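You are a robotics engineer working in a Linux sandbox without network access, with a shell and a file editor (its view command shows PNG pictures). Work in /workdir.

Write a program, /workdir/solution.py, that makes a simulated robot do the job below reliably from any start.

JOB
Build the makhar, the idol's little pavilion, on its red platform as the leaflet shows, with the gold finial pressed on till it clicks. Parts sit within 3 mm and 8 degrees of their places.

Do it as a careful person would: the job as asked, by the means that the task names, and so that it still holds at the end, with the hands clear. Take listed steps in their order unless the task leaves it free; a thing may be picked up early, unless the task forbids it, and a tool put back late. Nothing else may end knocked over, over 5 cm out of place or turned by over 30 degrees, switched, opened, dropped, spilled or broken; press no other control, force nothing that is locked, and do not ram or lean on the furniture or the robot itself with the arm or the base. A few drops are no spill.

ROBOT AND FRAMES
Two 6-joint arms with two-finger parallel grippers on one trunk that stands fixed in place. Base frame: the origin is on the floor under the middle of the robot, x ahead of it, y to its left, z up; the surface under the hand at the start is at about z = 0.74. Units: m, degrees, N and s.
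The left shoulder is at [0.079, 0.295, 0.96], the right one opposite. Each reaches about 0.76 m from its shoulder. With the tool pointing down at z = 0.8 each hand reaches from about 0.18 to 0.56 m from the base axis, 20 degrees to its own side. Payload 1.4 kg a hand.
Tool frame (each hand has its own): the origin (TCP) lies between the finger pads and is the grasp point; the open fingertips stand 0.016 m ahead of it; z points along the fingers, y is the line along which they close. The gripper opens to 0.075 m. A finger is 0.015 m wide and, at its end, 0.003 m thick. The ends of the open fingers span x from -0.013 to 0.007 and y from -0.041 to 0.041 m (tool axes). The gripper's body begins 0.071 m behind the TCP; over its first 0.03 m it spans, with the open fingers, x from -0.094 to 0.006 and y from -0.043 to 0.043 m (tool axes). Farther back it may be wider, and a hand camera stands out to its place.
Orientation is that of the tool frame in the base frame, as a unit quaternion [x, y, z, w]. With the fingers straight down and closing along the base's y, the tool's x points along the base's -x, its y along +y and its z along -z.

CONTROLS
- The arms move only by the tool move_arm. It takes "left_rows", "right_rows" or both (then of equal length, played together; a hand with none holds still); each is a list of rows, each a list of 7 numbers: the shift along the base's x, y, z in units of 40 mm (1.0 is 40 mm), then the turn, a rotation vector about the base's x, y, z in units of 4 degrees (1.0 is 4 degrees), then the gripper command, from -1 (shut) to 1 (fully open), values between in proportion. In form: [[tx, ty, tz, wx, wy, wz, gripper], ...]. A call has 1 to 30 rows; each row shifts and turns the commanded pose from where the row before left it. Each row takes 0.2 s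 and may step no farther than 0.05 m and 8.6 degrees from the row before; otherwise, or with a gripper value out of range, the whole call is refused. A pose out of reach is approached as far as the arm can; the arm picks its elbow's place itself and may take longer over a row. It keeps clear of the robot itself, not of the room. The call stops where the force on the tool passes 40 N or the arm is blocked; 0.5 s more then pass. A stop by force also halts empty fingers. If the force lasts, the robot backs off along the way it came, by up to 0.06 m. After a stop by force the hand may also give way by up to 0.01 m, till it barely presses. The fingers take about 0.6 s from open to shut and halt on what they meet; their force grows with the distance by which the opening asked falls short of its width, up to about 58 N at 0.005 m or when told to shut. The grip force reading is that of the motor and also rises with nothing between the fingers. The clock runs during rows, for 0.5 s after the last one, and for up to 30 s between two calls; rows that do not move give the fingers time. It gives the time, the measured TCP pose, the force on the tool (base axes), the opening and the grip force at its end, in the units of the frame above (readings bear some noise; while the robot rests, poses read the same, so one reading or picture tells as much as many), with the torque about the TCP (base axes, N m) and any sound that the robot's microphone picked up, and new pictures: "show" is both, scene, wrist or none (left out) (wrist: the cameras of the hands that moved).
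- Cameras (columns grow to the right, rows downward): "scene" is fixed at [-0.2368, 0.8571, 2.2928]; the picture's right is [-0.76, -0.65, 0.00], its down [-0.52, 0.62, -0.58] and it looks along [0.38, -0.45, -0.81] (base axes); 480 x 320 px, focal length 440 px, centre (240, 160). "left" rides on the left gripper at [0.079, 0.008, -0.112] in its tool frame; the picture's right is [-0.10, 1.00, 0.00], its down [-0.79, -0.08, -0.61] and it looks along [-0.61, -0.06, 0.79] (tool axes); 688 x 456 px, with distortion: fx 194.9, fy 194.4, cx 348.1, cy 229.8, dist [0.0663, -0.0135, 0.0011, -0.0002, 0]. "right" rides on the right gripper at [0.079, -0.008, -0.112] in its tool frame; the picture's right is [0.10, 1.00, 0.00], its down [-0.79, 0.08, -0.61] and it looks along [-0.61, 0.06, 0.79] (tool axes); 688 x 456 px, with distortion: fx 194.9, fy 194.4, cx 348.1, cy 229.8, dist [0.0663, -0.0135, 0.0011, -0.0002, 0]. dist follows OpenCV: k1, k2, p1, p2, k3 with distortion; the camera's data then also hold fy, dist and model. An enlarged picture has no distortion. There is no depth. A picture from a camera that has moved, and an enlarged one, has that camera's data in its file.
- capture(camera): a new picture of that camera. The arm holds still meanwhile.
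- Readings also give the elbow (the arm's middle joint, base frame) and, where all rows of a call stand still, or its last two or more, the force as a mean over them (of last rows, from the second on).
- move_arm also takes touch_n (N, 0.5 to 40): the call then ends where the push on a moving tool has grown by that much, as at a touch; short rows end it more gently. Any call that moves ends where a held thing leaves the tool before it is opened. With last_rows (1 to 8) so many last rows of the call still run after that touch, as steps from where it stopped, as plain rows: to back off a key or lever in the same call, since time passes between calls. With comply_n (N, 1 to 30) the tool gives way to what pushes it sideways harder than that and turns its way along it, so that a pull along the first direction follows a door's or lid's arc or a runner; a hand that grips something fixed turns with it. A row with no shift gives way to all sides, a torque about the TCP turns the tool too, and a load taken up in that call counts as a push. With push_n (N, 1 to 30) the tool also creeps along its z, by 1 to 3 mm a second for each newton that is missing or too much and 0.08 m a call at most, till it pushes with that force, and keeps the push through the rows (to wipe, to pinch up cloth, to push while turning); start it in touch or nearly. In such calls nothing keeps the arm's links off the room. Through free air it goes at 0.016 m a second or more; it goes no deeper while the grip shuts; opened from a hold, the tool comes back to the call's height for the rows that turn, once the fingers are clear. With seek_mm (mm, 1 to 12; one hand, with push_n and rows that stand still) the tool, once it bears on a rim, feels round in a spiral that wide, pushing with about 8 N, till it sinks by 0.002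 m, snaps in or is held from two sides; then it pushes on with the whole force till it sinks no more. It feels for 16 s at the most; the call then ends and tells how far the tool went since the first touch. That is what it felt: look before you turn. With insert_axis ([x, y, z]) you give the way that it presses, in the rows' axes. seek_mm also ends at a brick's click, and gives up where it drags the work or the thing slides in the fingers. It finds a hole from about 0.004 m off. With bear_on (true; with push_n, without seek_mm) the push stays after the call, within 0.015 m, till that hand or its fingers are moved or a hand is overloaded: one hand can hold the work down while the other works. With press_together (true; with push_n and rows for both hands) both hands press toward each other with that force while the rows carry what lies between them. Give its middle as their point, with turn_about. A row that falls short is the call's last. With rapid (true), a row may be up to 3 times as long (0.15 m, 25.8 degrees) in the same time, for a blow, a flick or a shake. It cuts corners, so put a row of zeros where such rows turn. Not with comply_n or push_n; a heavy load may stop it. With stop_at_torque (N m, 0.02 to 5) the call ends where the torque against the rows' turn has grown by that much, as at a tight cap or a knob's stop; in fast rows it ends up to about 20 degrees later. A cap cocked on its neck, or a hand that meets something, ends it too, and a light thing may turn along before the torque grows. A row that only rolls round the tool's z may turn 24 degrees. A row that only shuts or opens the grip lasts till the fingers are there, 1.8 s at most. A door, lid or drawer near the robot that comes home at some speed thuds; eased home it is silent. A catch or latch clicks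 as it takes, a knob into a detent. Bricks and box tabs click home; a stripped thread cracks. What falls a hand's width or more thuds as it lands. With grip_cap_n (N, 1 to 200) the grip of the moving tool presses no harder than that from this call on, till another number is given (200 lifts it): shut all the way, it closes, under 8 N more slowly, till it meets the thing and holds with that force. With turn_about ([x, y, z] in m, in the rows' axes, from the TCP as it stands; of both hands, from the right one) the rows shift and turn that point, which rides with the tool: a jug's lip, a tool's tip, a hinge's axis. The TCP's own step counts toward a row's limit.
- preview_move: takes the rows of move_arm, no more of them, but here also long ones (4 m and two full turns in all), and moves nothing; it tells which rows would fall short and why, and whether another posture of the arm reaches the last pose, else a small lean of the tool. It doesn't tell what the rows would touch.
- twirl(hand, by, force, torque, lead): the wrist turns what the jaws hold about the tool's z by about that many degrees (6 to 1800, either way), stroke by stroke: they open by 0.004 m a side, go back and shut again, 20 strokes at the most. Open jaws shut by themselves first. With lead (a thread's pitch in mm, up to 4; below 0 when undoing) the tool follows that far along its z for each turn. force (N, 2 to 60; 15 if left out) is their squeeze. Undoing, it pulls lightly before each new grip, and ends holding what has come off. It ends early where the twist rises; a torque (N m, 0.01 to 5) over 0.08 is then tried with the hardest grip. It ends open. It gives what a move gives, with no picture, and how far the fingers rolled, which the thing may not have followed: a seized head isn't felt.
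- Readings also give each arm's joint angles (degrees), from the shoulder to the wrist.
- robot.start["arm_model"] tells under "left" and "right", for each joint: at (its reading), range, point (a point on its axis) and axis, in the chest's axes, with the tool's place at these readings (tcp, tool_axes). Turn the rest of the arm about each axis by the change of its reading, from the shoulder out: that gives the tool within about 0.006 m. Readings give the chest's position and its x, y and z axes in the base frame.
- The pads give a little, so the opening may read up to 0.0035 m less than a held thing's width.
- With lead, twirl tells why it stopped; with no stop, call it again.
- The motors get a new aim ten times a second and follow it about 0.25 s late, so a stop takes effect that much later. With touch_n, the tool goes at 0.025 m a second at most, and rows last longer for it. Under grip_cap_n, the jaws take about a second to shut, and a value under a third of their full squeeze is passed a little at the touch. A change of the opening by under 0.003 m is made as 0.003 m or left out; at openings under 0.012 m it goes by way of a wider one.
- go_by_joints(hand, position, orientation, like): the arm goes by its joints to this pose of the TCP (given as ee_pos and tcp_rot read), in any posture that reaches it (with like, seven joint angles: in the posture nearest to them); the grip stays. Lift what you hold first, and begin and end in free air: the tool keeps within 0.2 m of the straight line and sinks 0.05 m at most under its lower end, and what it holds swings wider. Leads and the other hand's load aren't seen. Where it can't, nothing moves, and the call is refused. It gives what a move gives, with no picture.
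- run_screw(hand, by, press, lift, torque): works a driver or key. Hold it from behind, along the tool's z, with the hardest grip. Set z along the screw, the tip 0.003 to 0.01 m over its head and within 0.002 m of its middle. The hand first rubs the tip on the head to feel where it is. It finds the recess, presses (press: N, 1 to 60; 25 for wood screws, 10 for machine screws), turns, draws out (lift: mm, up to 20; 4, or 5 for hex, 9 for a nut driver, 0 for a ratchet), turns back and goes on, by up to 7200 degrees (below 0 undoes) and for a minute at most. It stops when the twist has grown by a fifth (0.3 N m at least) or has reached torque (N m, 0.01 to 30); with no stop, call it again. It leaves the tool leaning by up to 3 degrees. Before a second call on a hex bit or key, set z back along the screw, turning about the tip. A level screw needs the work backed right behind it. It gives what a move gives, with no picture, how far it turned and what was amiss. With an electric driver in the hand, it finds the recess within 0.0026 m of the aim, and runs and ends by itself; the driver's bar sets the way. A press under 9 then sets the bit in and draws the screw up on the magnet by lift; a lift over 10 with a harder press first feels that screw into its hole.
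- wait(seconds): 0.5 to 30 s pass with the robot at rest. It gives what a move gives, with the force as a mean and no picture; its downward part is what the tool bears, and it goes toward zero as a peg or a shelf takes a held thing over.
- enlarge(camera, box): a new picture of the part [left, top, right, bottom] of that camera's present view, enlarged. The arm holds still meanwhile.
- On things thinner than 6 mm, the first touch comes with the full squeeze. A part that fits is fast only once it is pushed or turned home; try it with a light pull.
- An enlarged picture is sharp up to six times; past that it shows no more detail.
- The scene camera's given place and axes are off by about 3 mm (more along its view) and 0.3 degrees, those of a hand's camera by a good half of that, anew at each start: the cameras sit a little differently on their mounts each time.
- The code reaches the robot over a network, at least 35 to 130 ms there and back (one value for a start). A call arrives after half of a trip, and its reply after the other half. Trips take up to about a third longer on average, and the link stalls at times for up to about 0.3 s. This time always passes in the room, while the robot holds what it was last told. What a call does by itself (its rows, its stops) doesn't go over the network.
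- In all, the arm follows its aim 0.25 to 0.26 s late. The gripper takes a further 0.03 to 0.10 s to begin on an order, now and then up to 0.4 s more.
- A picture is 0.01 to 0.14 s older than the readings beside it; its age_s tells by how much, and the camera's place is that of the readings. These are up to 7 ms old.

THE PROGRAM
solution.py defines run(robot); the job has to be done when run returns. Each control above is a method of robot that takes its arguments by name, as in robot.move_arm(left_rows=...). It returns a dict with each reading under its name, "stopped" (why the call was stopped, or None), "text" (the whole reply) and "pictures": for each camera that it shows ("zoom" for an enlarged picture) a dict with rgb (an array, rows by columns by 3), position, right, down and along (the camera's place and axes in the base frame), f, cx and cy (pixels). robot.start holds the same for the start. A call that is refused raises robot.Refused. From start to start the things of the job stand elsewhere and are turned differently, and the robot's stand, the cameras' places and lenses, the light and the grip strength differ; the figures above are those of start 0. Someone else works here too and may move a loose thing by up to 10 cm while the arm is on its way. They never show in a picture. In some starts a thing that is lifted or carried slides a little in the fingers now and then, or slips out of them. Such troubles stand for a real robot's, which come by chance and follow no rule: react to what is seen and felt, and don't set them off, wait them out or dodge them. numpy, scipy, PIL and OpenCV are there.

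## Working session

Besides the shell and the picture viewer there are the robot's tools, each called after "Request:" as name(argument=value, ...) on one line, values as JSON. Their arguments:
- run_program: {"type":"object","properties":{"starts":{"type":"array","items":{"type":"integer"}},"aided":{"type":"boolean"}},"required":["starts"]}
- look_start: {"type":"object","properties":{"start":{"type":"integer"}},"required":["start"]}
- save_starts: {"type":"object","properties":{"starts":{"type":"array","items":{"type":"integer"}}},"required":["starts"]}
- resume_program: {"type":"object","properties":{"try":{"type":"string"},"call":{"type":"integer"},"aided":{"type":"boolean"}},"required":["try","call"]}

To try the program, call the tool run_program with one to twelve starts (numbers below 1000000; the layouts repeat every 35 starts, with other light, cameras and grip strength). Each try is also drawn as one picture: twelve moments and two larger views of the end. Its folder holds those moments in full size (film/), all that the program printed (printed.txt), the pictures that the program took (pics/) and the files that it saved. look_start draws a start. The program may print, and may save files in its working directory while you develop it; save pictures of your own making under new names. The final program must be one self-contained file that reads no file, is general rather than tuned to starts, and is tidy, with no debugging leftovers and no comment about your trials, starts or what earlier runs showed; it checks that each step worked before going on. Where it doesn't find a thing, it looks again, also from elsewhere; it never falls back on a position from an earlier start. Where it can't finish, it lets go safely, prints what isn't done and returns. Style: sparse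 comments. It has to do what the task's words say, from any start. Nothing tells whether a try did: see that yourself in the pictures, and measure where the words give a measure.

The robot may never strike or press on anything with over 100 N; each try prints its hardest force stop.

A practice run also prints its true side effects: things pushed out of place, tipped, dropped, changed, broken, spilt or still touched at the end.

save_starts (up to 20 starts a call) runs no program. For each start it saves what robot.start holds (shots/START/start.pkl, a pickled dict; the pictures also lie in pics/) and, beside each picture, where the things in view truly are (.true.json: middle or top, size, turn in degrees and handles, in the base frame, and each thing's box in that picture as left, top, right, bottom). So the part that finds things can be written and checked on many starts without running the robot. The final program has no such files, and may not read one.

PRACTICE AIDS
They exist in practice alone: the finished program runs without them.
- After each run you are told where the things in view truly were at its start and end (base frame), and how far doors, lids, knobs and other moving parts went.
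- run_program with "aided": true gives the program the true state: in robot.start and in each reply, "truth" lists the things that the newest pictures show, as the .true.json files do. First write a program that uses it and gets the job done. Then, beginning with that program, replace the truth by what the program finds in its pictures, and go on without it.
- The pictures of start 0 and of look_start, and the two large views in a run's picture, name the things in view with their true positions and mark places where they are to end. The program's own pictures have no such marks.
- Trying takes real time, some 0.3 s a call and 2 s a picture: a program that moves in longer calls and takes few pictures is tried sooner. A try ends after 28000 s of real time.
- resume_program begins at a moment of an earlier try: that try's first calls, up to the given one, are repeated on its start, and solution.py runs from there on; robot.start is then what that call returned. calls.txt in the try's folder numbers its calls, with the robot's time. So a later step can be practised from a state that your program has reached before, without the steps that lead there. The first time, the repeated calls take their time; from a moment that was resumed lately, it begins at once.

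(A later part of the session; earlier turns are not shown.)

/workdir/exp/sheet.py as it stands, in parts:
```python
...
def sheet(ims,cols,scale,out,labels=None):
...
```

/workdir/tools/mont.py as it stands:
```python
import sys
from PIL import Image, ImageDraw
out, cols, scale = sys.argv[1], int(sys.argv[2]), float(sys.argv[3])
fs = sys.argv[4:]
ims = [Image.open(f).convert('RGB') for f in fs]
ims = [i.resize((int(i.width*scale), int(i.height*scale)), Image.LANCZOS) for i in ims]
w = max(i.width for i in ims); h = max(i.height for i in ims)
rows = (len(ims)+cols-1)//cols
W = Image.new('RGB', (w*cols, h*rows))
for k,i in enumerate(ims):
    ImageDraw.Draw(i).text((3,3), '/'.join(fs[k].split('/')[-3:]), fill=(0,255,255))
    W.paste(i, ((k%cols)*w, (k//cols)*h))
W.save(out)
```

```bash
cd /workdir && cat src/sight.py src/world.py
```

```text
from shapes import *
import cv2

cv2.setNumThreads(1)


def ramp(v, a, b):
    return np.clip((v - a) / (b - a), 0, 1)


def paint_table():
    """How well each of 64 x 64 x 64 colours suits each paint."""
    grid = (np.stack(np.meshgrid(*[np.arange(64)] * 3, indexing="ij"), -1).reshape(-1, 1, 3) * 4 + 2) / 255
    h, s, v = cv2.cvtColor(grid.astype(np.float32), cv2.COLOR_RGB2HSV)[:, 0].T
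    h = np.where(h > 270, h - 360, h)

    def hue(a, b, c, d):
        return ramp(h, a, b) * ramp(h, d, c) * ramp(v, 0.04, 0.12)

    glare = 0.25 * ramp(v, 0.93, 1.0)
    table = np.ones((10, len(h)), np.float32)
    table[RED] = hue(-35, -20, 8, 17) * ramp(s, 0.2, 0.38)
    table[ORANGE] = hue(5, 12, 28, 38) * ramp(s + glare, 0.45, 0.65)
    table[YELLOW] = hue(26, 36, 62, 75) * ramp(s + glare + 0.012 * np.clip(h - 38, 0, 10), 0.5, 0.72)
    table[GOLD] = hue(22, 32, 60, 72) * ramp(s + glare, 0.45, 0.68)
    table[GREEN] = hue(70, 95, 170, 190) * ramp(s, 0.18, 0.35)
    table[CREAM] = ramp(s, 0.55, 0.35) * ramp(v, 0.2, 0.35)
    table[WOOD] = hue(15, 25, 50, 62) * ramp(s + glare, 0.15, 0.28) * ramp(s, 0.85, 0.68)
    table[BLACK] = ramp(s, 0.45, 0.3) * ramp(v, 0.55, 0.4)
    return table


PAINTS = paint_table()
OPPONENT = np.array([[0.2, 0.2, 0.2], [0.7, -0.7, 0], [0.35, 0.35, -0.7]], np.float32).T


def colour_index(rgb):
    c = rgb.astype(np.int32) >> 2
    return c[..., 0] << 12 | c[..., 1] << 6 | c[..., 2]


def tone(rgb):
    return np.log(rgb.astype(np.float32) + 20) @ OPPONENT


def suits(inside, outside, inner, outer):
    """How well the colours on both sides of an edge agree with its paints."""
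    a, b = PAINTS[inside, inner], PAINTS[outside, outer]
    a = a * np.where(inside == HOLE, 1 - 0.6 * PAINTS[outside, inner], 1)
    b = b * np.where((outside == ANY) & (inside != CREAM), 1 - 0.7 * PAINTS[inside, outer], 1)
    return (0.08 + 0.92 * a) * (0.15 + 0.85 * b)


def first_hit(eye, rays, things):
    """Distance along unit rays to the first solid of `things` (shape, pose), and its paint."""
    depth, paint = np.full(len(rays), np.inf), np.full(len(rays), ANY)
    for shape, T in things:
        to = apply(T, shape.centre) - eye
        ahead = rays @ to
        near = np.flatnonzero((to @ to - ahead ** 2 < shape.radius ** 2) & (ahead > -shape.radius))
        if not len(near):
            continue
        origin, local = (eye - T[:3, 3]) @ T[:3, :3], rays[near] @ T[:3, :3]
        for solid in shape.solids:
            slope = solid.planes[:, :3] @ local.T + 1e-12
            t = -(solid.planes[:, :3] @ origin + solid.planes[:, 3])[:, None] / slope
            enter, leave = np.where(slope < 0, t, 0).max(0), np.where(slope > 0, t, 9).min(0)
            hit = (enter < leave) & (enter < depth[near])
            depth[near[hit]], paint[near[hit]] = enter[hit], solid.paint
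    return depth, paint


def moved(T, centre, d):
    R = rotation(d[3:6])
    return pose(centre + d[:3] + R @ (T[:3, 3] - centre), R @ T[:3, :3])


def difference(T, centre, T2):
    """The twist about `centre` that takes T to T2."""
    D = T2 @ inv(T)
    return np.r_[apply(D, centre) - centre, rotvec(D[:3, :3])]


def camera_pose(data):
    return pose(data["position"], rotation(rotvec(np.stack([data["right"], data["down"], data["along"]], 1))))


class Fit:
    def __init__(self, T, info=None, quality=0.0, count=0, surprise=0.0):
        self.T, self.info, self.quality, self.count, self.surprise = T, info, quality, count, surprise


class Picture:
    def __init__(self, data):
        self.rgb, self.f, self.c = np.ascontiguousarray(data["rgb"]), data["f"], np.array([data["cx"], data["cy"]]) - 0.5
        self.size = np.array(self.rgb.shape[1::-1])
        self.read = self.T = camera_pose(data)
        self.levels = {}

    def level(self, k):
        if k not in self.levels:
            self.levels[k] = cv2.pyrDown(self.level(k - 1)) if k else self.rgb
        return self.levels[k]

    def project(self, points):
        p = (points - self.T[:3, 3]) @ self.T[:3, :3]
        z = np.maximum(p[..., 2], 1e-3)
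        return p[..., :2] / z[..., None] * self.f + self.c, z

    def rays(self, pixels):
        xy = (np.asarray(pixels, float) - self.c) / self.f
        return unit(np.concatenate([xy, np.ones_like(xy[..., :1])], -1) @ self.T[:3, :3].T)

    def on_plane(self, pixels, z):
        rays = self.rays(pixels)
        return self.T[:3, 3] + rays * (z - self.T[2, 3]) / np.minimum(rays[..., 2:], -1e-3)

    def slopes(self, pixels, z):
        """Pixels per metre of motion in the room."""
        R = self.T[:3, :3]
        return (self.f * R.T[:2] - (pixels - self.c)[:, :, None] * R[:, 2]) / z[:, None, None]

    def outline(self, shape, T, others, spacing=4, most=300):
        """Visible edge samples: point, pixel, normal in the picture, paint inside, paint outside."""
        eye = self.T[:3, 3]
        e = shape.edges(apply(inv(T), eye))
        points = apply(T, e[:, :3])
        u, z = self.project(points)
        keep = (z > 0.03) & (u > 4).all(1) & (u < self.size - 5).all(1)
        e, points, u, z = e[keep], points[keep], u[keep], z[keep]
        S = self.slopes(u, z) @ T[:3, :3]
        n = unit((S @ e[:, 3:6, None])[:, ::-1, 0] * [1, -1])
        n *= np.sign((n * (S @ e[:, 6:9, None])[:, :, 0]).sum(1, keepdims=True))
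        cell = (u // spacing) @ [8, 8000] + (np.arctan2(n[:, 1], n[:, 0]) + 3.5) // 0.9
        keep = np.unique(cell, return_index=True)[1]
        keep = keep[np.linspace(0, len(keep) - 1, min(len(keep), 2 * most)).astype(int)]
        inside, outside, points, u, n = e[keep, 9].astype(int), e[keep, 10].astype(int), points[keep], u[keep], n[keep]
        depth, paint = first_hit(eye, self.rays(u + 2.0 * n * (outside == ANY)[:, None]), [(shape, T)] + others)
        far = np.linalg.norm(points - eye, axis=1)
        keep = np.flatnonzero((depth > far - 0.0025) & ((paint != inside) | (outside != ANY)))
        keep = keep[np.linspace(0, len(keep) - 1, min(len(keep), most)).astype(int)]
        return points[keep], u[keep], n[keep], inside[keep], outside[keep]

    def shifts(self, outline, spread, k, count):
        """The best shifts of a whole outline, searched in the k times halved picture."""
        _, u, n, inside, outside = (v[::1 + len(outline[0]) // 90] for v in outline)
        scale = 2 ** k
        reach = np.ceil(np.minimum(3.3 * np.sqrt(np.diag(spread)) / scale + 1, 30)).astype(int)
        pad = reach.max() + 4
        image = cv2.copyMakeBorder(self.level(k), pad, pad, pad, pad, cv2.BORDER_REPLICATE)
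        index, tones = colour_index(image).ravel(), tone(image).reshape(-1, 3)
        grid = np.stack(np.meshgrid(np.arange(-reach[0], reach[0] + 1), np.arange(-reach[1], reach[1] + 1)), -1)
        stride = np.array([1, image.shape[1]])
        a, b = ((np.rint(u / scale + way * n + pad).astype(int) @ stride)[:, None] + (grid @ stride).ravel() for way in (-1.3, 1.3))
        step = np.sqrt(np.square(np.take(tones, a, 0) - np.take(tones, b, 0)) @ np.ones(3, np.float32))
        score = (step / (step + 0.12) * suits(inside[:, None], outside[:, None], index[a], index[b])).mean(0).reshape(grid.shape[:2])
        off = grid * scale
        score *= np.exp(-0.02 * (off @ np.linalg.inv(spread + scale ** 2 * np.eye(2)) * off).sum(-1))
        peaks = (score >= cv2.dilate(score, np.ones((5, 5)))) & (score > 0.75 * score.max())
        return off[peaks][np.argsort(-score[peaks])[:count]]

    def crossings(self, outline, k, reach):
        """The three likeliest edge positions along each normal, in pixels, and their scores."""
        _, u, n, inside, outside = outline
        steps = np.arange(-reach - 3, reach + 4)
        line = u[:, None] / 2 ** k + n[:, None] * steps[:, None]
        across = (n[:, ::-1] * [1, -1])[:, None]
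        rgb = sum(cv2.remap(self.level(k), (line + s * across).astype(np.float32), None, cv2.INTER_LINEAR,
                            borderMode=cv2.BORDER_REPLICATE).astype(np.float32) for s in (-1, 0, 1)) / 3
        slope = np.linalg.norm((rgb[:, 4:-2] - rgb[:, 2:-4]) @ OPPONENT, axis=2)
        index, tones = colour_index(rgb), tone(rgb)
        step = np.linalg.norm(tones[:, 4:-2] - tones[:, 2:-4], axis=2)
        score = step ** 2 / (step ** 2 + 0.05 ** 2) * suits(inside[:, None], outside[:, None], index[:, 1:-5], index[:, 5:-1])
        score *= np.sqrt(slope / (cv2.dilate(slope, np.ones((1, 9))) + 1e-6))
        left, mid, right = slope[:, :-2], slope[:, 1:-1], slope[:, 2:]
        score = score[:, 1:-1] * ((mid >= left) & (mid > right))
        place = steps[4:-4] + np.clip(0.5 * (right - left) / (2 * mid - left - right + 1e-6), -0.5, 0.5)
        best = np.argsort(-score, axis=1)[:, :3]
        return np.take_along_axis(place, best, 1) * 2 ** k, np.take_along_axis(score, best, 1)

    def refine(self, shape, T0, prior, d, others, passes):
        """Fits a shape's edges. `prior` is the information about its twist d from the pose T0."""
        centre = apply(T0, shape.centre)
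        weight = np.pad(prior, (0, 1))
        weight[6, 6] = 1 / 0.3 ** 2
        d = np.r_[d, 0.0]
        for k, reach in passes:
            outline = points, u, n, _, outside = self.outline(shape, moved(T0, centre, d), others, 3 + 2 * k, 140 if k else 300)
            if len(u) < 12:
                return Fit(T0)
            place, score = self.crossings(outline, k, reach)
            along = (n[:, None] @ self.slopes(*self.project(points)))[:, 0]
            J = np.hstack([along, np.cross(points - centre - d[:3], along), (outside == ANY)[:, None]])
            start = np.r_[d[:6], 0.0]
            for sigma in np.geomspace(reach / 2.5, 0.7, 7) * 2 ** k:
                gap = place - (J @ (d - start))[:, None]
                w = score * np.exp(-0.5 * (gap / sigma) ** 2)
                w /= w.sum(1, keepdims=True) + 0.15
                w *= min(1, 60 / len(u)) / (0.7 * sigma) ** 2
                info = (J.T * w.sum(1)) @ J
                d = d + np.linalg.solve(info + weight, J.T @ (w * gap).sum(1) - weight @ d)
        gap = place - (J @ (d - start))[:, None]
        match = (np.minimum(2.5 * score, 1) * np.exp(-0.5 * (gap / 2 ** k / 1.2) ** 2)).max(1)
        info = info[:6, :6] - np.outer(info[:6, 6], info[6, :6]) / (info[6, 6] + weight[6, 6])
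        fit = Fit(moved(T0, centre, d), info, match.mean(), len(u), d[:6] @ prior @ d[:6])
        fit.detail = (outline, place, score, gap, match, d[6])  # dev
        return fit

    def fit(self, shape, T, spread, others, tries=3):
        """Finds a shape near the pose T, whose twist about its centre has the covariance `spread`."""
        outline = self.outline(shape, T, others)
        if len(outline[0]) < 12:
            return Fit(T)
        points, u = outline[:2]
        S = self.slopes(*self.project(points))
        J = np.concatenate([S, np.cross((points - apply(T, shape.centre))[:, None], S)], 2)
        mean = J.mean(0)
        shift = mean @ spread @ mean.T
        warp = np.sqrt(((J - mean) @ spread * (J - mean)).sum((1, 2)).max())
        width = np.sqrt(np.linalg.eigvalsh(shift)[1])
        finest = max(0, int(np.log2(max(np.ptp(u, axis=0).max(), 1) / 14)))
        k = min(int(np.ceil(np.log2(max(width / 6, warp / 3, 1)))), finest, 4)
        prior = np.linalg.inv(spread + 1e-10 * np.eye(6))
        starts = [np.zeros(6)]
        if width > 2.5:
            gain = spread @ mean.T @ np.linalg.inv(shift + 0.25 * 4 ** k * np.eye(2))
            starts = [gain @ s for s in self.shifts(outline, shift, k, tries)] or starts
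        coarse = min(int(np.ceil(np.log2(max(warp / 4, 2 ** k / 3, 1)))), finest, 3)
        passes = [(j, 9) for j in range(coarse, 0, -1)] + [(0, 9)] + [(0, 5)] * int(width + warp > 2.5)
        fits = [self.refine(shape, T, prior, d, others, passes) for d in starts]
        return max(fits, key=lambda f: f.quality - 0.003 * f.surprise)
from sight import *


def skew(p):
    return np.array([[0, -p[2], p[1]], [p[2], 0, -p[0]], [-p[1], p[0], 0]])


def about(point, R=np.eye(3)):
    """Takes a twist about `point`, in the axes R, to one about the room's origin."""
    return np.block([[R, skew(point) @ R], [np.zeros((3, 3)), R]])


def loose(shift, turn):
    """Variances of a twist from its spreads in mm and degrees."""
    return np.r_[np.broadcast_to(shift, 3) * MM, rad(np.broadcast_to(turn, 3))] ** 2


class Body:
    def __init__(self, shape, slots):
        self.shape, self.name, self.slots = shape, shape.name, slots
        self.parent, self.local = None, np.eye(4)
        self.placed = False

    @property
    def T(self):
        return self.local if self.parent is None else self.parent.T @ self.local

    @property
    def centre(self):
        return apply(self.T, self.shape.centre)

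    def axes(self):
        return about(self.T[:3, 3], np.eye(3) if self.parent is None else self.parent.T[:3, :3])

    def twist(self, size):
        J = np.zeros((6, size)) if self.parent is None else self.parent.twist(size)
        J[:, self.slots] = self.axes()
        return J

    def nudge(self, d):
        self.local = moved(self.local, self.local[:3, 3], d)


class Hand:
    """An arm's readings and a linear model of how its true pose differs from them."""

    # wander, joint zeros, sag, play, the arm's mount, the tool's mount
    WANDER = loose(0.6, 0.12)
    SPREAD = np.r_[WANDER, rad([0.7, 1, 1, 2, 2, 2]) ** 2, rad([0.7] * 5) ** 2, rad([0.15] * 6) ** 2, loose(4, 0.7), loose(3, 1.5)]

    def __init__(self, name, slots):
        self.name, self.slots, self.base = name, slots, BASE[name]
        self.error = np.zeros(len(self.SPREAD))
        self.q, self.play, self.width = None, np.zeros(6), 0.075

    def take(self, reply):
        self.read = pose(reply[self.name + "_ee_pos"], Rotation.from_quat(reply[self.name + "_tcp_rot"]).as_matrix())
        self.width = reply[self.name + "_width"]
        a = reply[self.name + "_joint angles"]
        way = -1 if self.name == "left" else 1
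        q = rad([way * a[0], a[1], a[3], a[4], way * (90 - a[5]), way * a[6]])
        travel = np.zeros(6) if self.q is None else q - self.q
        self.q, self.play = q, np.clip(self.play + travel / rad(0.2), -1, 1)
        self.features = self.terms(q)
        self.nudge(0)
        return abs(travel).max()

    def terms(self, q):
        elbow, wrist, hub, p, R = frames(self.base, q)
        side = np.array([-np.sin(q[0]), np.cos(q[0]), 0])
        axes = np.array([UP, side, side, side, unit(np.cross(hub - wrist, side)), R[:, 2]])
        pivots = np.array([self.base, self.base + SHOULDER * np.cross(side, UP), elbow, wrist, hub, hub])
        J = np.vstack([np.cross(axes, p - pivots).T, axes.T])
        palm = hub + 0.07 * R[:, 2] + 0.01 * R[:, 0]
        weights = np.array([palm, (palm + wrist + elbow) / 3, (palm + wrist) / 2, palm, palm, palm])
        load = (np.cross(weights - pivots, -UP) * axes).sum(1) / [1, 0.3, 0.3, 0.15, 0.1, 0.05]
        return np.hstack([np.eye(6), J, (J * load)[:, 1:], J * self.play, about(self.base - p), about(np.zeros(3), R)])

    def nudge(self, d):
        self.error = self.error + d
        self.T = moved(self.read, self.read[:3, 3], self.features @ self.error)

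    def twist(self, size):
        J = np.zeros((6, size))
        J[:, self.slots] = about(self.T[:3, 3]) @ self.features
        return J

    def pieces(self):
        return [(PALM, self.T)] + [(FINGERS[way], self.T @ pose([0, way * self.width / 2, 0])) for way in (-1, 1)]


class World:
    """A Kalman filter over the errors of both arms and the poses of all things."""

    def __init__(self):
        self.cov, self.bodies = np.zeros((0, 0)), []
        self.hands = {name: Hand(name, self.grow(Hand.SPREAD)) for name in HANDS}

    def grow(self, variances):
        n = len(self.cov)
        self.cov = np.pad(self.cov, (0, len(variances)))
        slots = np.arange(n, len(self.cov))
        self.cov[slots, slots] = variances
        return slots

    def add(self, name, T, variances, parent=None):
        body = Body(SHAPES[name], self.grow(variances))
        self.bodies.append(body)
        self.put(body, T, variances, parent)
        return body

    def put(self, body, T, variances, parent=None):
        body.parent, body.local = parent, T if parent is None else inv(parent.T) @ T
        self.cov[body.slots] = self.cov[:, body.slots] = 0
        self.cov[body.slots, body.slots] = variances

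    def attach(self, body, parent):
        """Lets a body ride on another body, a hand or (None) the table from now on."""
        n, T = len(self.cov), body.T
        J = body.twist(n) - (0 if parent is None else parent.twist(n))
        body.parent, body.local = parent, T if parent is None else inv(parent.T) @ T
        change = np.eye(n)
        change[body.slots] = np.linalg.solve(body.axes(), J)
        self.cov = change @ self.cov @ change.T

    def loosen(self, body, variances, frame=None):
        A = np.eye(6) if frame is None else np.linalg.solve(body.axes(), about(frame[:3, 3], frame[:3, :3]))
        self.cov[np.ix_(body.slots, body.slots)] += (A * variances) @ A.T

    def take(self, reply):
        for hand in self.hands.values():
            travel = hand.take(reply)
            keep = np.exp(-travel / rad(25)) * (0.97 if travel > rad(0.15) else 0.998)
            s = hand.slots[:6]
            self.cov[s] *= keep
            self.cov[:, s] *= keep
            self.cov[s, s] += (1 - keep ** 2) * Hand.WANDER
            hand.error[:6] *= keep
            hand.nudge(0)

    def relative(self, body, other, centre):
        n = len(self.cov)
        return about(-centre) @ (body.twist(n) - (0 if other is None else other.twist(n)))

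    def spread(self, body, other=None, centre=None):
        H = self.relative(body, other, body.centre if centre is None else centre)
        return H @ self.cov @ H.T

    def measure(self, body, other, T, info, centre=None):
        """Takes in that `body` was found at T, as seen from `other` where that is believed to be."""
        seen = T if other is None else inv(other.T) @ T
        centre = body.centre if centre is None else centre
        info = np.linalg.solve(np.eye(6) + info * loose(0.08, 0.04), info)
        total = np.zeros(len(self.cov))
        for _ in range(3):
            H = self.relative(body, other, centre)
            gain = self.cov @ H.T @ np.linalg.solve(np.eye(6) + info @ H @ self.cov @ H.T, info)
            step = gain @ (difference(body.T, centre, seen if other is None else other.T @ seen) + H @ total) - total
            total += step
            for thing in self.bodies + list(self.hands.values()):
                thing.nudge(step[thing.slots])
            if abs(step).max() < 0.004:
                break
        self.cov -= gain @ H @ self.cov
        self.cov = (self.cov + self.cov.T) / 2

    def screens(self, hand, *without):
        """All that can hide something from a hand's camera."""
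        things = [(b.shape, b.T) for b in self.bodies if b not in without]
        for h in self.hands.values():
            things += h.pieces() + ([] if h is hand else [(STALK, h.T)])
        return things

    def aim(self, picture, hand):
        picture.T = hand.T @ inv(hand.read) @ picture.read

    def track(self, picture, hand, body, least=0.5):
        self.aim(picture, hand)
        fit = picture.fit(body.shape, body.T, self.spread(body, hand) + np.diag(loose(0.15, 0.08)), self.screens(hand, body))
        fit.good = fit.quality > least and fit.surprise < 40
        if fit.good:
            self.measure(body, hand, fit.T, fit.info)
        return fit
```

```bash
cd /workdir && cat exp/simple.py exp/replay1.py exp/draw.py exp/rect.py exp/pnp.py exp/sheet.py; cat solution.py; ls runs; ls start0 start0/pics
```

```text
import sys, pickle
sys.path.insert(0,'/workdir/src')
from kin import *
class Sim:
    def __init__(s, robot):
        s.robot=robot; s.r=robot.start
        s.cmd={h:s.meas(h) for h in HANDS}; s.g={h:1.0 for h in HANDS}; s.shots=[]; s.log=[]
    def meas(s,h):
        return pose(s.r[h+'_ee_pos'], Rotation.from_quat(s.r[h+'_tcp_rot']).as_matrix())
    def send(s,h,Ts,**k):
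        rows=[]
        for T in Ts:
            c=s.cmd[h]
            rows.append([float(v) for v in (*((T[:3,3]-c[:3,3])/0.04),*(deg(rotvec(T[:3,:3]@c[:3,:3].T))/4),s.g[h])]); s.cmd[h]=T
        for i in range(0,len(rows),30):
            s.r=s.robot.move_arm(**{h+'_rows':rows[i:i+30]},**k)
            if s.r['stopped']:
                print('STOP',s.r['stopped']); s.cmd[h]=s.meas(h); break
        s.log.append((h,s.cmd[h],{k:v for k,v in s.r.items() if k not in('pictures',)}))
        return s.r
    def goj(s,h,T):
        a=joints(BASE[h],s.cmd[h]); b=joints(BASE[h],T)
        if not ((b>LOW)&(b<HIGH)).all():
            print('unreachable',T[:3,3],deg(b).round()); return False
        n=1
        while True:
            Ts=[forward(BASE[h],a+(b-a)*i/n) for i in range(n+1)]
            if all(np.linalg.norm(A[:3,3]-B[:3,3])<0.035 and np.linalg.norm(rotvec(A[:3,:3]@B[:3,:3].T))<rad(8) for A,B in zip(Ts,Ts[1:])): break
            n+=1
        s.send(h,Ts[1:]+[Ts[-1]]*2); return True
    def gol(s,h,T,step=0.02,**k):
        A=s.cmd[h]; w=rotvec(T[:3,:3]@A[:3,:3].T); d=T[:3,3]-A[:3,3]
        n=int(max(1,np.ceil(np.linalg.norm(d)/step),np.ceil(np.linalg.norm(w)/rad(6))))
        return s.send(h,[pose(A[:3,3]+d*i/n,rotation(w*i/n)@A[:3,:3]) for i in range(1,n+1)],**k)
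    def grip(s,h,w,**k):
        s.g[h]=float(np.clip(w/0.075*2-1,-1,1)); return s.send(h,[s.cmd[h]],**k)
    def cam(s,c):
        p=s.robot.start['pictures'][c]
        C=pose(p['position'],np.stack([p['right'],p['down'],p['along']],1))
        if c!='scene':
            st=s.robot.start
            C=s.meas(c)@inv(pose(st[c+'_ee_pos'],Rotation.from_quat(st[c+'_tcp_rot']).as_matrix()))@C
        return C,p
    def look(s,c,P,radius,tag=''):
        C,p=s.cam(c); H,W=p['rgb'].shape[:2]
        X=apply(inv(C),P)
        if X[2]<0.02: return
        x=X[:2]/X[2]; r2=x@x; k=1+p['dist'][0]*r2+p['dist'][1]*r2*r2 if 'dist' in p else 1
        u=p['f']*x*k+[p['cx'],p['cy']]
        if not(0<u[0]<W and 0<u[1]<H): return
        hh=min(max(p['f']*radius/X[2],H/12),H/2); hw=hh*W/H
        u=np.clip(u,[hw,hh],[W-hw,H-hh])
        return s.box(c,[u[0]-hw,u[1]-hh,u[0]+hw,u[1]+hh],tag)
    def box(s,c,b,tag=''):
        r=s.robot.enlarge(camera=c,box=[int(round(v)) for v in b])
        s.shots.append(dict(cam=c,tag=tag,pic=r['pictures']['zoom'],truth=r.get('truth'),r={k:v for k,v in s.r.items() if k not in('pictures','text','truth')}))
        return r['pictures']['zoom']
    def save(s):
        pickle.dump(s.shots,open('shots.pkl','wb')); pickle.dump(s.log,open('log.pkl','wb'))
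    def truth(s,name):
        return [t for t in s.robot.start['truth'] if t['name']==name]
from draw import *
import time
st=int(sys.argv[1])
S=pickle.load(open(f'/workdir/runs/007_start{st}/shots.pkl','rb'))
import json
tr={(t['name'],tuple(t['centre'])):t for c in ['scene','left','right'] for t in json.load(open(f'/workdir/shots/{st}/pics/000_{c}.true.json'))['things']}.values()
g=lambda n:[t for t in tr if t['name']==n]
pil=np.array([t['centre'] for t in g('cream pillar')]); o=np.array([pil[0,0]-0.61,pil[:,1].max()+0.105,0])
W=World(); FL=lambda a,b:loose([a,a,0.02],[0.01,0.01,b])
t=g('red platform')[0]; plat=W.add('platform',pose([*t['centre'][:2],0.74],yaw=rad(t['yaw'])),FL(0.3,0.3))
rack=W.add('rack',pose(o+[0.473,-0.22,0.74]),FL(2,0.2)); board=W.add('board',pose(o+[0.473,0.34,0.74]),FL(2,0.2))
t=g('red roof')[0]; W.add('roof',pose([*t['centre'][:2],0.752],yaw=rad(t['yaw'])),FL(0.3,0.3))
t=g('yellow seat')[0]; W.add('seat',pose([*t['centre'][:2],0.752],yaw=rad(t['yaw'])),FL(0.3,0.3))
for n,x,y,z,a in RACK_PLACES: W.add(n,rack.T@pose(np.array([x,y,z])*MM,yaw=rad(a)),loose(0.5,0.3))
rec=[]; ims=[]; t0=time.time(); last=None; Q={}
for i,s in enumerate(S):
    if s['cam']=='scene' or s['tag']=='fingers': continue
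    if s['r']['time_s']!=last: W.take(s['r']); last=s['r']['time_s']
    h=W.hands[s['cam']]; pic=Picture(s['pic']); T0=h.T.copy()
    fits=[W.track(pic,h,b) for b in sorted(W.bodies,key=lambda b:b.name in('rack','board'))]
    for b,f in zip(sorted(W.bodies,key=lambda b:b.name in('rack','board')),fits):
        if f.count: Q.setdefault(b.name,[]).append((f.quality,f.surprise,f.detail[5])); rec.append((i,b.name,W.bodies.index(b),f,pic.T,pic.f,pic.c,h.name,h.q,h.play.copy(),h.read,h.T))
    if s['tag']=='plat':
        d=difference(T0,T0[:3,3],h.T)
        if len(sys.argv)>2: print(i,s['cam'][0],'q%.2f n%d s%.0f'%(fits[0].quality,fits[0].count,fits[0].surprise),d[:3]*1000,deg(d[3:]))
    if i%17==0 or i in(20,21): ims.append(overlay(pic,fits,5))
print('time',time.time()-t0,len(S))
for k,v in Q.items(): v=np.array(v); print(k,len(v),'q',np.percentile(v[:,0],[10,50,90]),'sur',np.percentile(v[:,1],[50,90]),'bias',np.median(v[:,2]).round(2))
for h in W.hands.values(): e=h.error; print(h.name,'dq',deg(e[6:12]),'sag',deg(e[12:17]),'play',deg(e[17:23]),'base',e[23:26]*1000,deg(e[26:29]),'tool',e[29:32]*1000,deg(e[32:35]))
for b in W.bodies[:3]: print(b.name,(b.T[:3,3]-o)*1000,deg(rotvec(b.T[:3,:3])))
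pickle.dump(rec,open(f'/tmp/rec{st}.pkl','wb'))
sheet(ims[:12],3,0.95,'/tmp/a.png')
import sys; sys.path.insert(0,'/workdir/exp'); sys.path.insert(0,'/workdir/src')
import os; os.environ['OPENBLAS_NUM_THREADS']='1'
from sheet import *
from world import *
np.set_printoptions(precision=2,suppress=True,linewidth=170)
def overlay(pic,fits,mag=1,im=None):
    im=pic.rgb.copy() if im is None else im
    for f in fits:
        if not hasattr(f,'detail'): continue
        (P,u,n,i,o),place,score,gap,match,b=f.detail
        k=np.argmax(score*np.exp(-0.5*(gap/2.5)**2),1); g=gap[np.arange(len(u)),k]; at=u+n*(place-gap)[:,:1]
        for a,nn,gg,m in zip(at,n,g,match):
            c=(0,255,0) if m>0.5 else (0,0,255)
            cv2.circle(im,tuple(np.rint(a*16).astype(int)),16,c,-1,cv2.LINE_AA,4)
            if mag>1: cv2.line(im,tuple(np.rint(a*16).astype(int)),tuple(np.rint((a+nn*gg*mag)*16).astype(int)),c,1,cv2.LINE_AA,4)
        cv2.putText(im,'%.2f'%f.quality,tuple(np.clip(u.mean(0),20,pic.size-40).astype(int)),0,0.5,(255,255,255),2)
    return im
import sys; sys.path.insert(0,'/workdir/exp'); sys.path.insert(0,'/workdir/src')
from sheet import *
from kin import *
def campose(p): 
    R=np.stack([p['right'],p['down'],p['along']],1); return pose(p['position'],rotation(rotvec(R)))
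def proj(p,C,X):
    Y=apply(inv(C),X); return Y[...,:2]/Y[...,2:]*p['f']+[p['cx'],p['cy']]
def rect(p,C,T,xr,yr,res,grid=10):
    xs=np.arange(xr[0],xr[1],res); ys=np.arange(yr[1],yr[0],-res)
    X,Y=np.meshgrid(xs,ys); u=proj(p,C,apply(T,np.stack([X,Y,0*X],-1)/1000)).astype('f4')
    im=cv2.remap(p['rgb'],u[...,0],u[...,1],cv2.INTER_CUBIC)
    if grid:
        o=im.copy()
        for x in range(int(np.ceil(xr[0]/grid))*grid,int(xr[1]),grid):
            c=int(round((x-xr[0])/res)); cv2.line(o,(c,0),(c,len(ys)),(0,0,255),1); cv2.putText(im,str(x),(c+1,10),0,0.35,(0,0,255),1);cv2.putText(o,str(x),(c+1,10),0,0.35,(0,0,255),1)
        for y in range(int(np.ceil(yr[0]/grid))*grid,int(yr[1]),grid):
            c=int(round((yr[1]-y)/res)); cv2.line(o,(0,c),(len(xs),c),(0,0,255),1); cv2.putText(im,str(y),(1,c-1),0,0.35,(0,0,255),1);cv2.putText(o,str(y),(1,c-1),0,0.35,(0,0,255),1)
        im=cv2.addWeighted(im,0.7,o,0.3,0)
    return im
def rings(rgb):
    hsv=cv2.cvtColor(cv2.GaussianBlur(rgb,(0,0),0.7),cv2.COLOR_RGB2HSV).astype(int)
    red=(((hsv[...,0]<8)|(hsv[...,0]>160))&(hsv[...,1]>70)).astype('u1')
    cs,hi=cv2.findContours(red,cv2.RETR_CCOMP,cv2.CHAIN_APPROX_NONE); out=[]
    for c,h in zip(cs,hi[0]):
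        if h[3]<0 or len(c)<30: continue
        e=cv2.fitEllipse(c); a=cv2.contourArea(c)
        if abs(a/(np.pi*e[1][0]*e[1][1]/4)-1)>0.03 or a<120: continue
        m=np.zeros(red.shape,'u1'); cv2.drawContours(m,[c],0,1,-1); v=hsv[m>0]
        y=((v[:,0]>12)&(v[:,0]<35)&(v[:,2]>0.75*v[:,2].max())).mean()
        cen=hsv[int(e[0][1]),int(e[0][0]),2]
        if 0.3<y<0.75 and cen<0.7*v[:,2].max(): out.append(e[0])
    return np.array(out)
import sys; sys.path.insert(0,'/workdir/exp')
from rect import *
import itertools
from scipy.optimize import least_squares
np.set_printoptions(precision=2,suppress=True,linewidth=160)
H=np.array([[-78,-55,0],[78,-55,0],[78,55,0],[-78,55,0]])/1000
for st,Tp in ((13,pose([0.527,0.056,0.766],yaw=rad(-88))),(19,pose([0.524,-0.09,0.766],yaw=rad(-101))),(8,pose([0.551,0.115,0.766],yaw=rad(-86)))):
    S=pickle.load(open(f'runs/007_start{st}/shots.pkl','rb')); X=apply(Tp,H); out={}
    for i,s in enumerate(S):
        if s['tag']!='plat' or s['cam']=='scene': continue
        p=s['pic']; C=campose(p); u=rings(p['rgb'])
        if len(u)!=4: continue
        v=proj(p,C,X)
        u=min((u[list(k)] for k in itertools.permutations(range(4))),key=lambda w:((w-w.mean(0)-v+v.mean(0))**2).sum())
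        tcp=np.array(s['r'][s['cam']+'_ee_pos'])
        E=lambda e:pose(tcp+e[:3],rotation(e[3:]))@pose(-tcp)
        r=least_squares(lambda e:(proj(p,E(e)@C,X)-u).ravel(),np.zeros(6))
        T=pose(tcp,Rotation.from_quat(s['r'][s['cam']+'_tcp_rot']).as_matrix()); q=joints(BASE[s['cam']],T)
        out[i]=(s['cam'],E(r.x),q,r.x,T)
        if st==13 and len(out)%2: print(i,s['cam'][0],deg(q).round(),r.x[:3]*1000,deg(r.x[3:]),deg(T[:3,:3].T@r.x[3:]),round(abs(r.fun).max(),2))
    pickle.dump(out,open(f'runs/007_start{st}/pnp.pkl','wb'))
    for h in HANDS:
        D=[v for v in out.values() if v[0]==h]
        def res(x,mode):
            o=[]
            for _,_,q,e,T in D:
                F=forward(BASE[h]+x[6:9],q+x[:6])
                if mode>=1: F=F@pose(x[9:12])
                if mode>=2: F=F@pose(R=rotation(x[12:15]))
                o.append(np.r_[(F[:3,3]-T[:3,3]-e[:3])*1000,deg(rotvec(F[:3,:3]@T[:3,:3].T)-e[3:])*3])
            return np.r_[np.concatenate(o),x]
        for mode in range(3):
            r=least_squares(res,np.zeros(15),args=(mode,),loss='soft_l1'); f=r.fun[:-15].reshape(-1,6)/[1,1,1,3,3,3]
            print(st,h,len(D),'dq',deg(r.x[:6]),r.x[6:12]*1000,deg(r.x[12:]),'mad',np.median(abs(f),0)*1.5)
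import pickle,sys,cv2,numpy as np
def sheet(ims,cols,scale,out,labels=None):
    H=max(i.shape[0] for i in ims); W=max(i.shape[1] for i in ims); T=[]
    for k,i in enumerate(ims):
        t=np.zeros((H,W,3),'u1'); t[:i.shape[0],:i.shape[1]]=i
        t=cv2.resize(t,None,fx=scale,fy=scale,interpolation=cv2.INTER_AREA if scale<1 else cv2.INTER_CUBIC)
        if labels is not None: cv2.putText(t,str(labels[k]),(4,16),0,0.55,(0,255,255),2)
        T.append(t)
    while len(T)%cols: T.append(T[0]*0)
    cv2.imwrite(out,np.vstack([np.hstack(T[i:i+cols]) for i in range(0,len(T),cols)])[...,::-1])
import sys
sys.path.insert(0,'/workdir/exp')
from simple import *
def run(robot):
    s=Sim(robot); h='left'
    s.goj('right',tool_pose([0.25,-0.48,1.0],rad(-30),0))
    s.grip(h,0.075)
    def at(P,yaw,lean,back,up,r):
        P=np.array(P); d=np.array([np.cos(rad(yaw)),np.sin(rad(yaw)),0])
        T=tool_pose(P-back*d+up*UP,rad(yaw),rad(lean)); H=T.copy(); H[2,3]=0.9
        if not s.goj(h,H): return
        s.gol(h,T); s.send(h,[T]*2); s.look(h,P,r,'part'); s.look(h,[0.527,0.056,0.76],0.12,'plat'); s.gol(h,H)
    at([0.354,0.487,0.768],0,48,0.0,0.03,0.025)
    at([0.51,0.558,0.756],40,48,0.0,0.035,0.025)
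    at([0.332,0.53,0.752],80,48,0.02,0.055,0.03)
    at([0.358,0.325,0.765],60,48,0.03,0.045,0.04)
    at([0.358,0.325,0.765],-60,48,0.03,0.05,0.04)
    at([0.372,0.15,0.75],-30,0,-0.07,0.05,0.03)
    at([0.372,0.15,0.75],-40,48,0.0,0.04,0.03)
    at([0.543,0.315,0.79],0,48,0.05,0.03,0.055)
    at([0.533,0.056,0.772],-30,48,0.0,0.03,0.02)
    at([0.475,-0.024,0.768],-30,20,0.0,0.03,0.02)
    at([0.353,0.24,0.761],-90,45,0.02,0.05,0.04)
    at([0.353,0.24,0.761],-45,20,0.0,0.05,0.04)
    s.save()
002_start10
004_start0
005_start10
006_start10
007_start13
007_start19
007_start8
008_start13
start0:
pics

start0/pics:
000_left.json
000_left.png
000_right.json
000_right.png
000_scene.json
000_scene.png
```

View /workdir/start0/pics/000_scene.png

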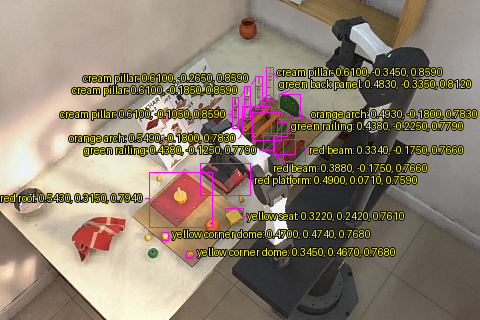

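```bash
cd /workdir && ls runs/002_start10 runs/002_start10/pics | head -40; ls runs/005_start10 runs/006_start10 | head -40; python3 -c "
import pickle
for st in (13,19,8):
    S=pickle.load(open(f'runs/007_start{st}/shots.pkl','rb'))
    from collections import Counter
    print(st,len(S),Counter((s['cam'],s['tag']) for s in S))
"; cat shots/0/pics/000_scene.true.json | head -60
```

```text
runs/002_start10:
calls.txt
film
film.png
pics
printed.txt
solution.py

runs/002_start10/pics:
000_left.json
000_left.png
000_right.json
000_right.png
000_scene.json
000_scene.png
001_zoom.json
001_zoom.png
002_zoom.json
002_zoom.png
003_zoom.json
003_zoom.png
004_zoom.json
004_zoom.png
005_zoom.json
005_zoom.png
006_zoom.json
006_zoom.png
007_zoom.json
007_zoom.png
008_zoom.json
008_zoom.png
runs/005_start10:
calls.txt
film
film.png
log.pkl
pics
printed.txt
shots.pkl
solution.py

runs/006_start10:
calls.txt
film
film.png
log.pkl
pics
printed.txt
shots.pkl
solution.py
13 210 Counter({('left', 'plat'): 36, ('right', 'plat'): 36, ('right', 'rack'): 32, ('right', 'pillars'): 29, ('left', 'roof'): 28, ('left', 'loose'): 22, ('left', 'fingers'): 8, ('right', 'fingers'): 8, ('scene', 'rack'): 6, ('scene', 'board'): 2, ('scene', 'plat'): 1, ('scene', 'roof'): 1, ('scene', 'leaflet'): 1})
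19 211 Counter({('left', 'plat'): 36, ('right', 'plat'): 36, ('right', 'pillars'): 31, ('right', 'rack'): 28, ('left', 'roof'): 27, ('left', 'loose'): 26, ('left', 'fingers'): 8, ('right', 'fingers'): 8, ('scene', 'rack'): 6, ('scene', 'board'): 2, ('scene', 'plat'): 1, ('scene', 'roof'): 1, ('scene', 'leaflet'): 1})
8 208 Counter({('left', 'plat'): 36, ('right', 'plat'): 36, ('left', 'roof'): 30, ('right', 'rack'): 29, ('right', 'pillars'): 29, ('left', 'loose'): 21, ('left', 'fingers'): 8, ('right', 'fingers'): 8, ('scene', 'rack'): 6, ('scene', 'board'): 2, ('scene', 'plat'): 1, ('scene', 'roof'): 1, ('scene', 'leaflet'): 1})
{"time_s": 0.0, "things": [{"name": "red platform", "centre": [0.49, 0.071, 0.759], "size": [0.204, 0.16, 0.038], "yaw": -92.0, "tilt": 0, "foot_top_z": [0.74, 0.778], "box": [200, 163, 250, 195]}, {"name": "yellow seat", "centre": [0.322, 0.242, 0.761], "size": [0.052, 0.052, 0.018], "yaw": -16.0, "tilt": 0, "foot_top_z": [0.752, 0.77], "box": [225, 208, 243, 225]}, {"name": "green back panel", "centre": [0.483, -0.335, 0.812], "size": [0.108, 0.006, 0.12], "yaw": 0.0, "tilt": 0, "foot_top_z": [0.752, 0.872], "box": [279, 94, 300, 119]}, {"name": "green railing", "centre": [0.438, -0.125, 0.779], "size": [0.064, 0.006, 0.054], "yaw": -90.0, "tilt": 0, "foot_top_z": [0.752, 0.806], "box": [263, 135, 274, 150]}, {"name": "green railing", "centre": [0.438, -0.225, 0.779], "size": [0.064, 0.006, 0.054], "yaw": -90.0, "tilt": 0, "foot_top_z": [0.752, 0.806], "box": [277, 122, 287, 136]}, {"name": "cream pillar", "centre": [0.61, -0.345, 0.859], "size": [0.026, 0.026, 0.211], "yaw": -90.0, "tilt": 0, "foot_top_z": [0.754, 0.965], "box": [266, 67, 273, 100]}, {"name": "cream pillar", "centre": [0.61, -0.265, 0.859], "size": [0.026, 0.026, 0.211], "yaw":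 -90.0, "tilt": 0, "foot_top_z": [0.754, 0.965], "box": [255, 76, 262, 109]}, {"name": "cream pillar", "centre": [0.61, -0.185, 0.859], "size": [0.026, 0.026, 0.211], "yaw": -90.0, "tilt": 0, "foot_top_z": [0.754, 0.965], "box": [244, 86, 250, 119]}, {"name": "cream pillar", "centre": [0.61, -0.105, 0.859], "size": [0.026, 0.026, 0.211], "yaw": -90.0, "tilt": 0, "foot_top_z": [0.754, 0.965], "box": [232, 97, 238, 128]}, {"name": "red beam", "centre": [0.334, -0.175, 0.766], "size": [0.136, 0.022, 0.012], "yaw": -90.0, "tilt": 0, "foot_top_z": [0.76, 0.772], "box": [283, 139, 305, 161]}, {"name": "orange arch", "centre": [0.493, -0.18, 0.783], "size": [0.184, 0.022, 0.053], "yaw": -90.0, "tilt": 0, "foot_top_z": [0.757, 0.81], "box": [252, 112, 281, 140]}, {"name": "red beam", "centre": [0.388, -0.175, 0.766], "size": [0.136, 0.022, 0.012], "yaw": -90.0, "tilt": 0, "foot_top_z": [0.76, 0.772], "box": [273, 133, 295, 154]}, {"name": "orange arch", "centre": [0.549, -0.18, 0.783], "size": [0.184, 0.022, 0.053], "yaw": -90.0, "tilt": 0, "foot_top_z": [0.757, 0.81], "box": [242, 106, 271, 133]}, {"name": "red roof", "centre": [0.543, 0.315, 0.794], "size": [0.204, 0.158, 0.084], "yaw": -90.0, "tilt": 0, "foot_top_z": [0.752, 0.836], "box": [149, 172, 212, 227]}, {"name": "yellow corner dome", "centre": [0.345, 0.467, 0.768], "size": [0.024, 0.024, 0.032], "yaw": 77.0, "tilt": 0, "foot_top_z": [0.752, 0.784], "box": [186, 251, 193, 258]}, {"name": "yellow corner dome", "centre": [0.47, 0.474, 0.768], "size": [0.024, 0.024, 0.032], "yaw": -78.0, "tilt": 0, "foot_top_z": [0.752, 0.784], "box": [161, 232, 168, 240]}]}
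```

```bash
cd /workdir && python3 tools/mont.py /tmp/a.png 3 0.75 runs/002_start10/pics/00[1-8]_zoom.png && python3 - <<'E'
import sys; sys.path.insert(0,'/workdir/exp')
from sheet import *
S=pickle.load(open('/workdir/runs/008_start13/shots.pkl','rb'))
idx=[i for i,s in enumerate(S) if s['tag']=='part']
sheet([S[i]['pic']['rgb'] for i in idx],4,0.7,'/tmp/b.png',idx)
E
```

```text
(no output)
```

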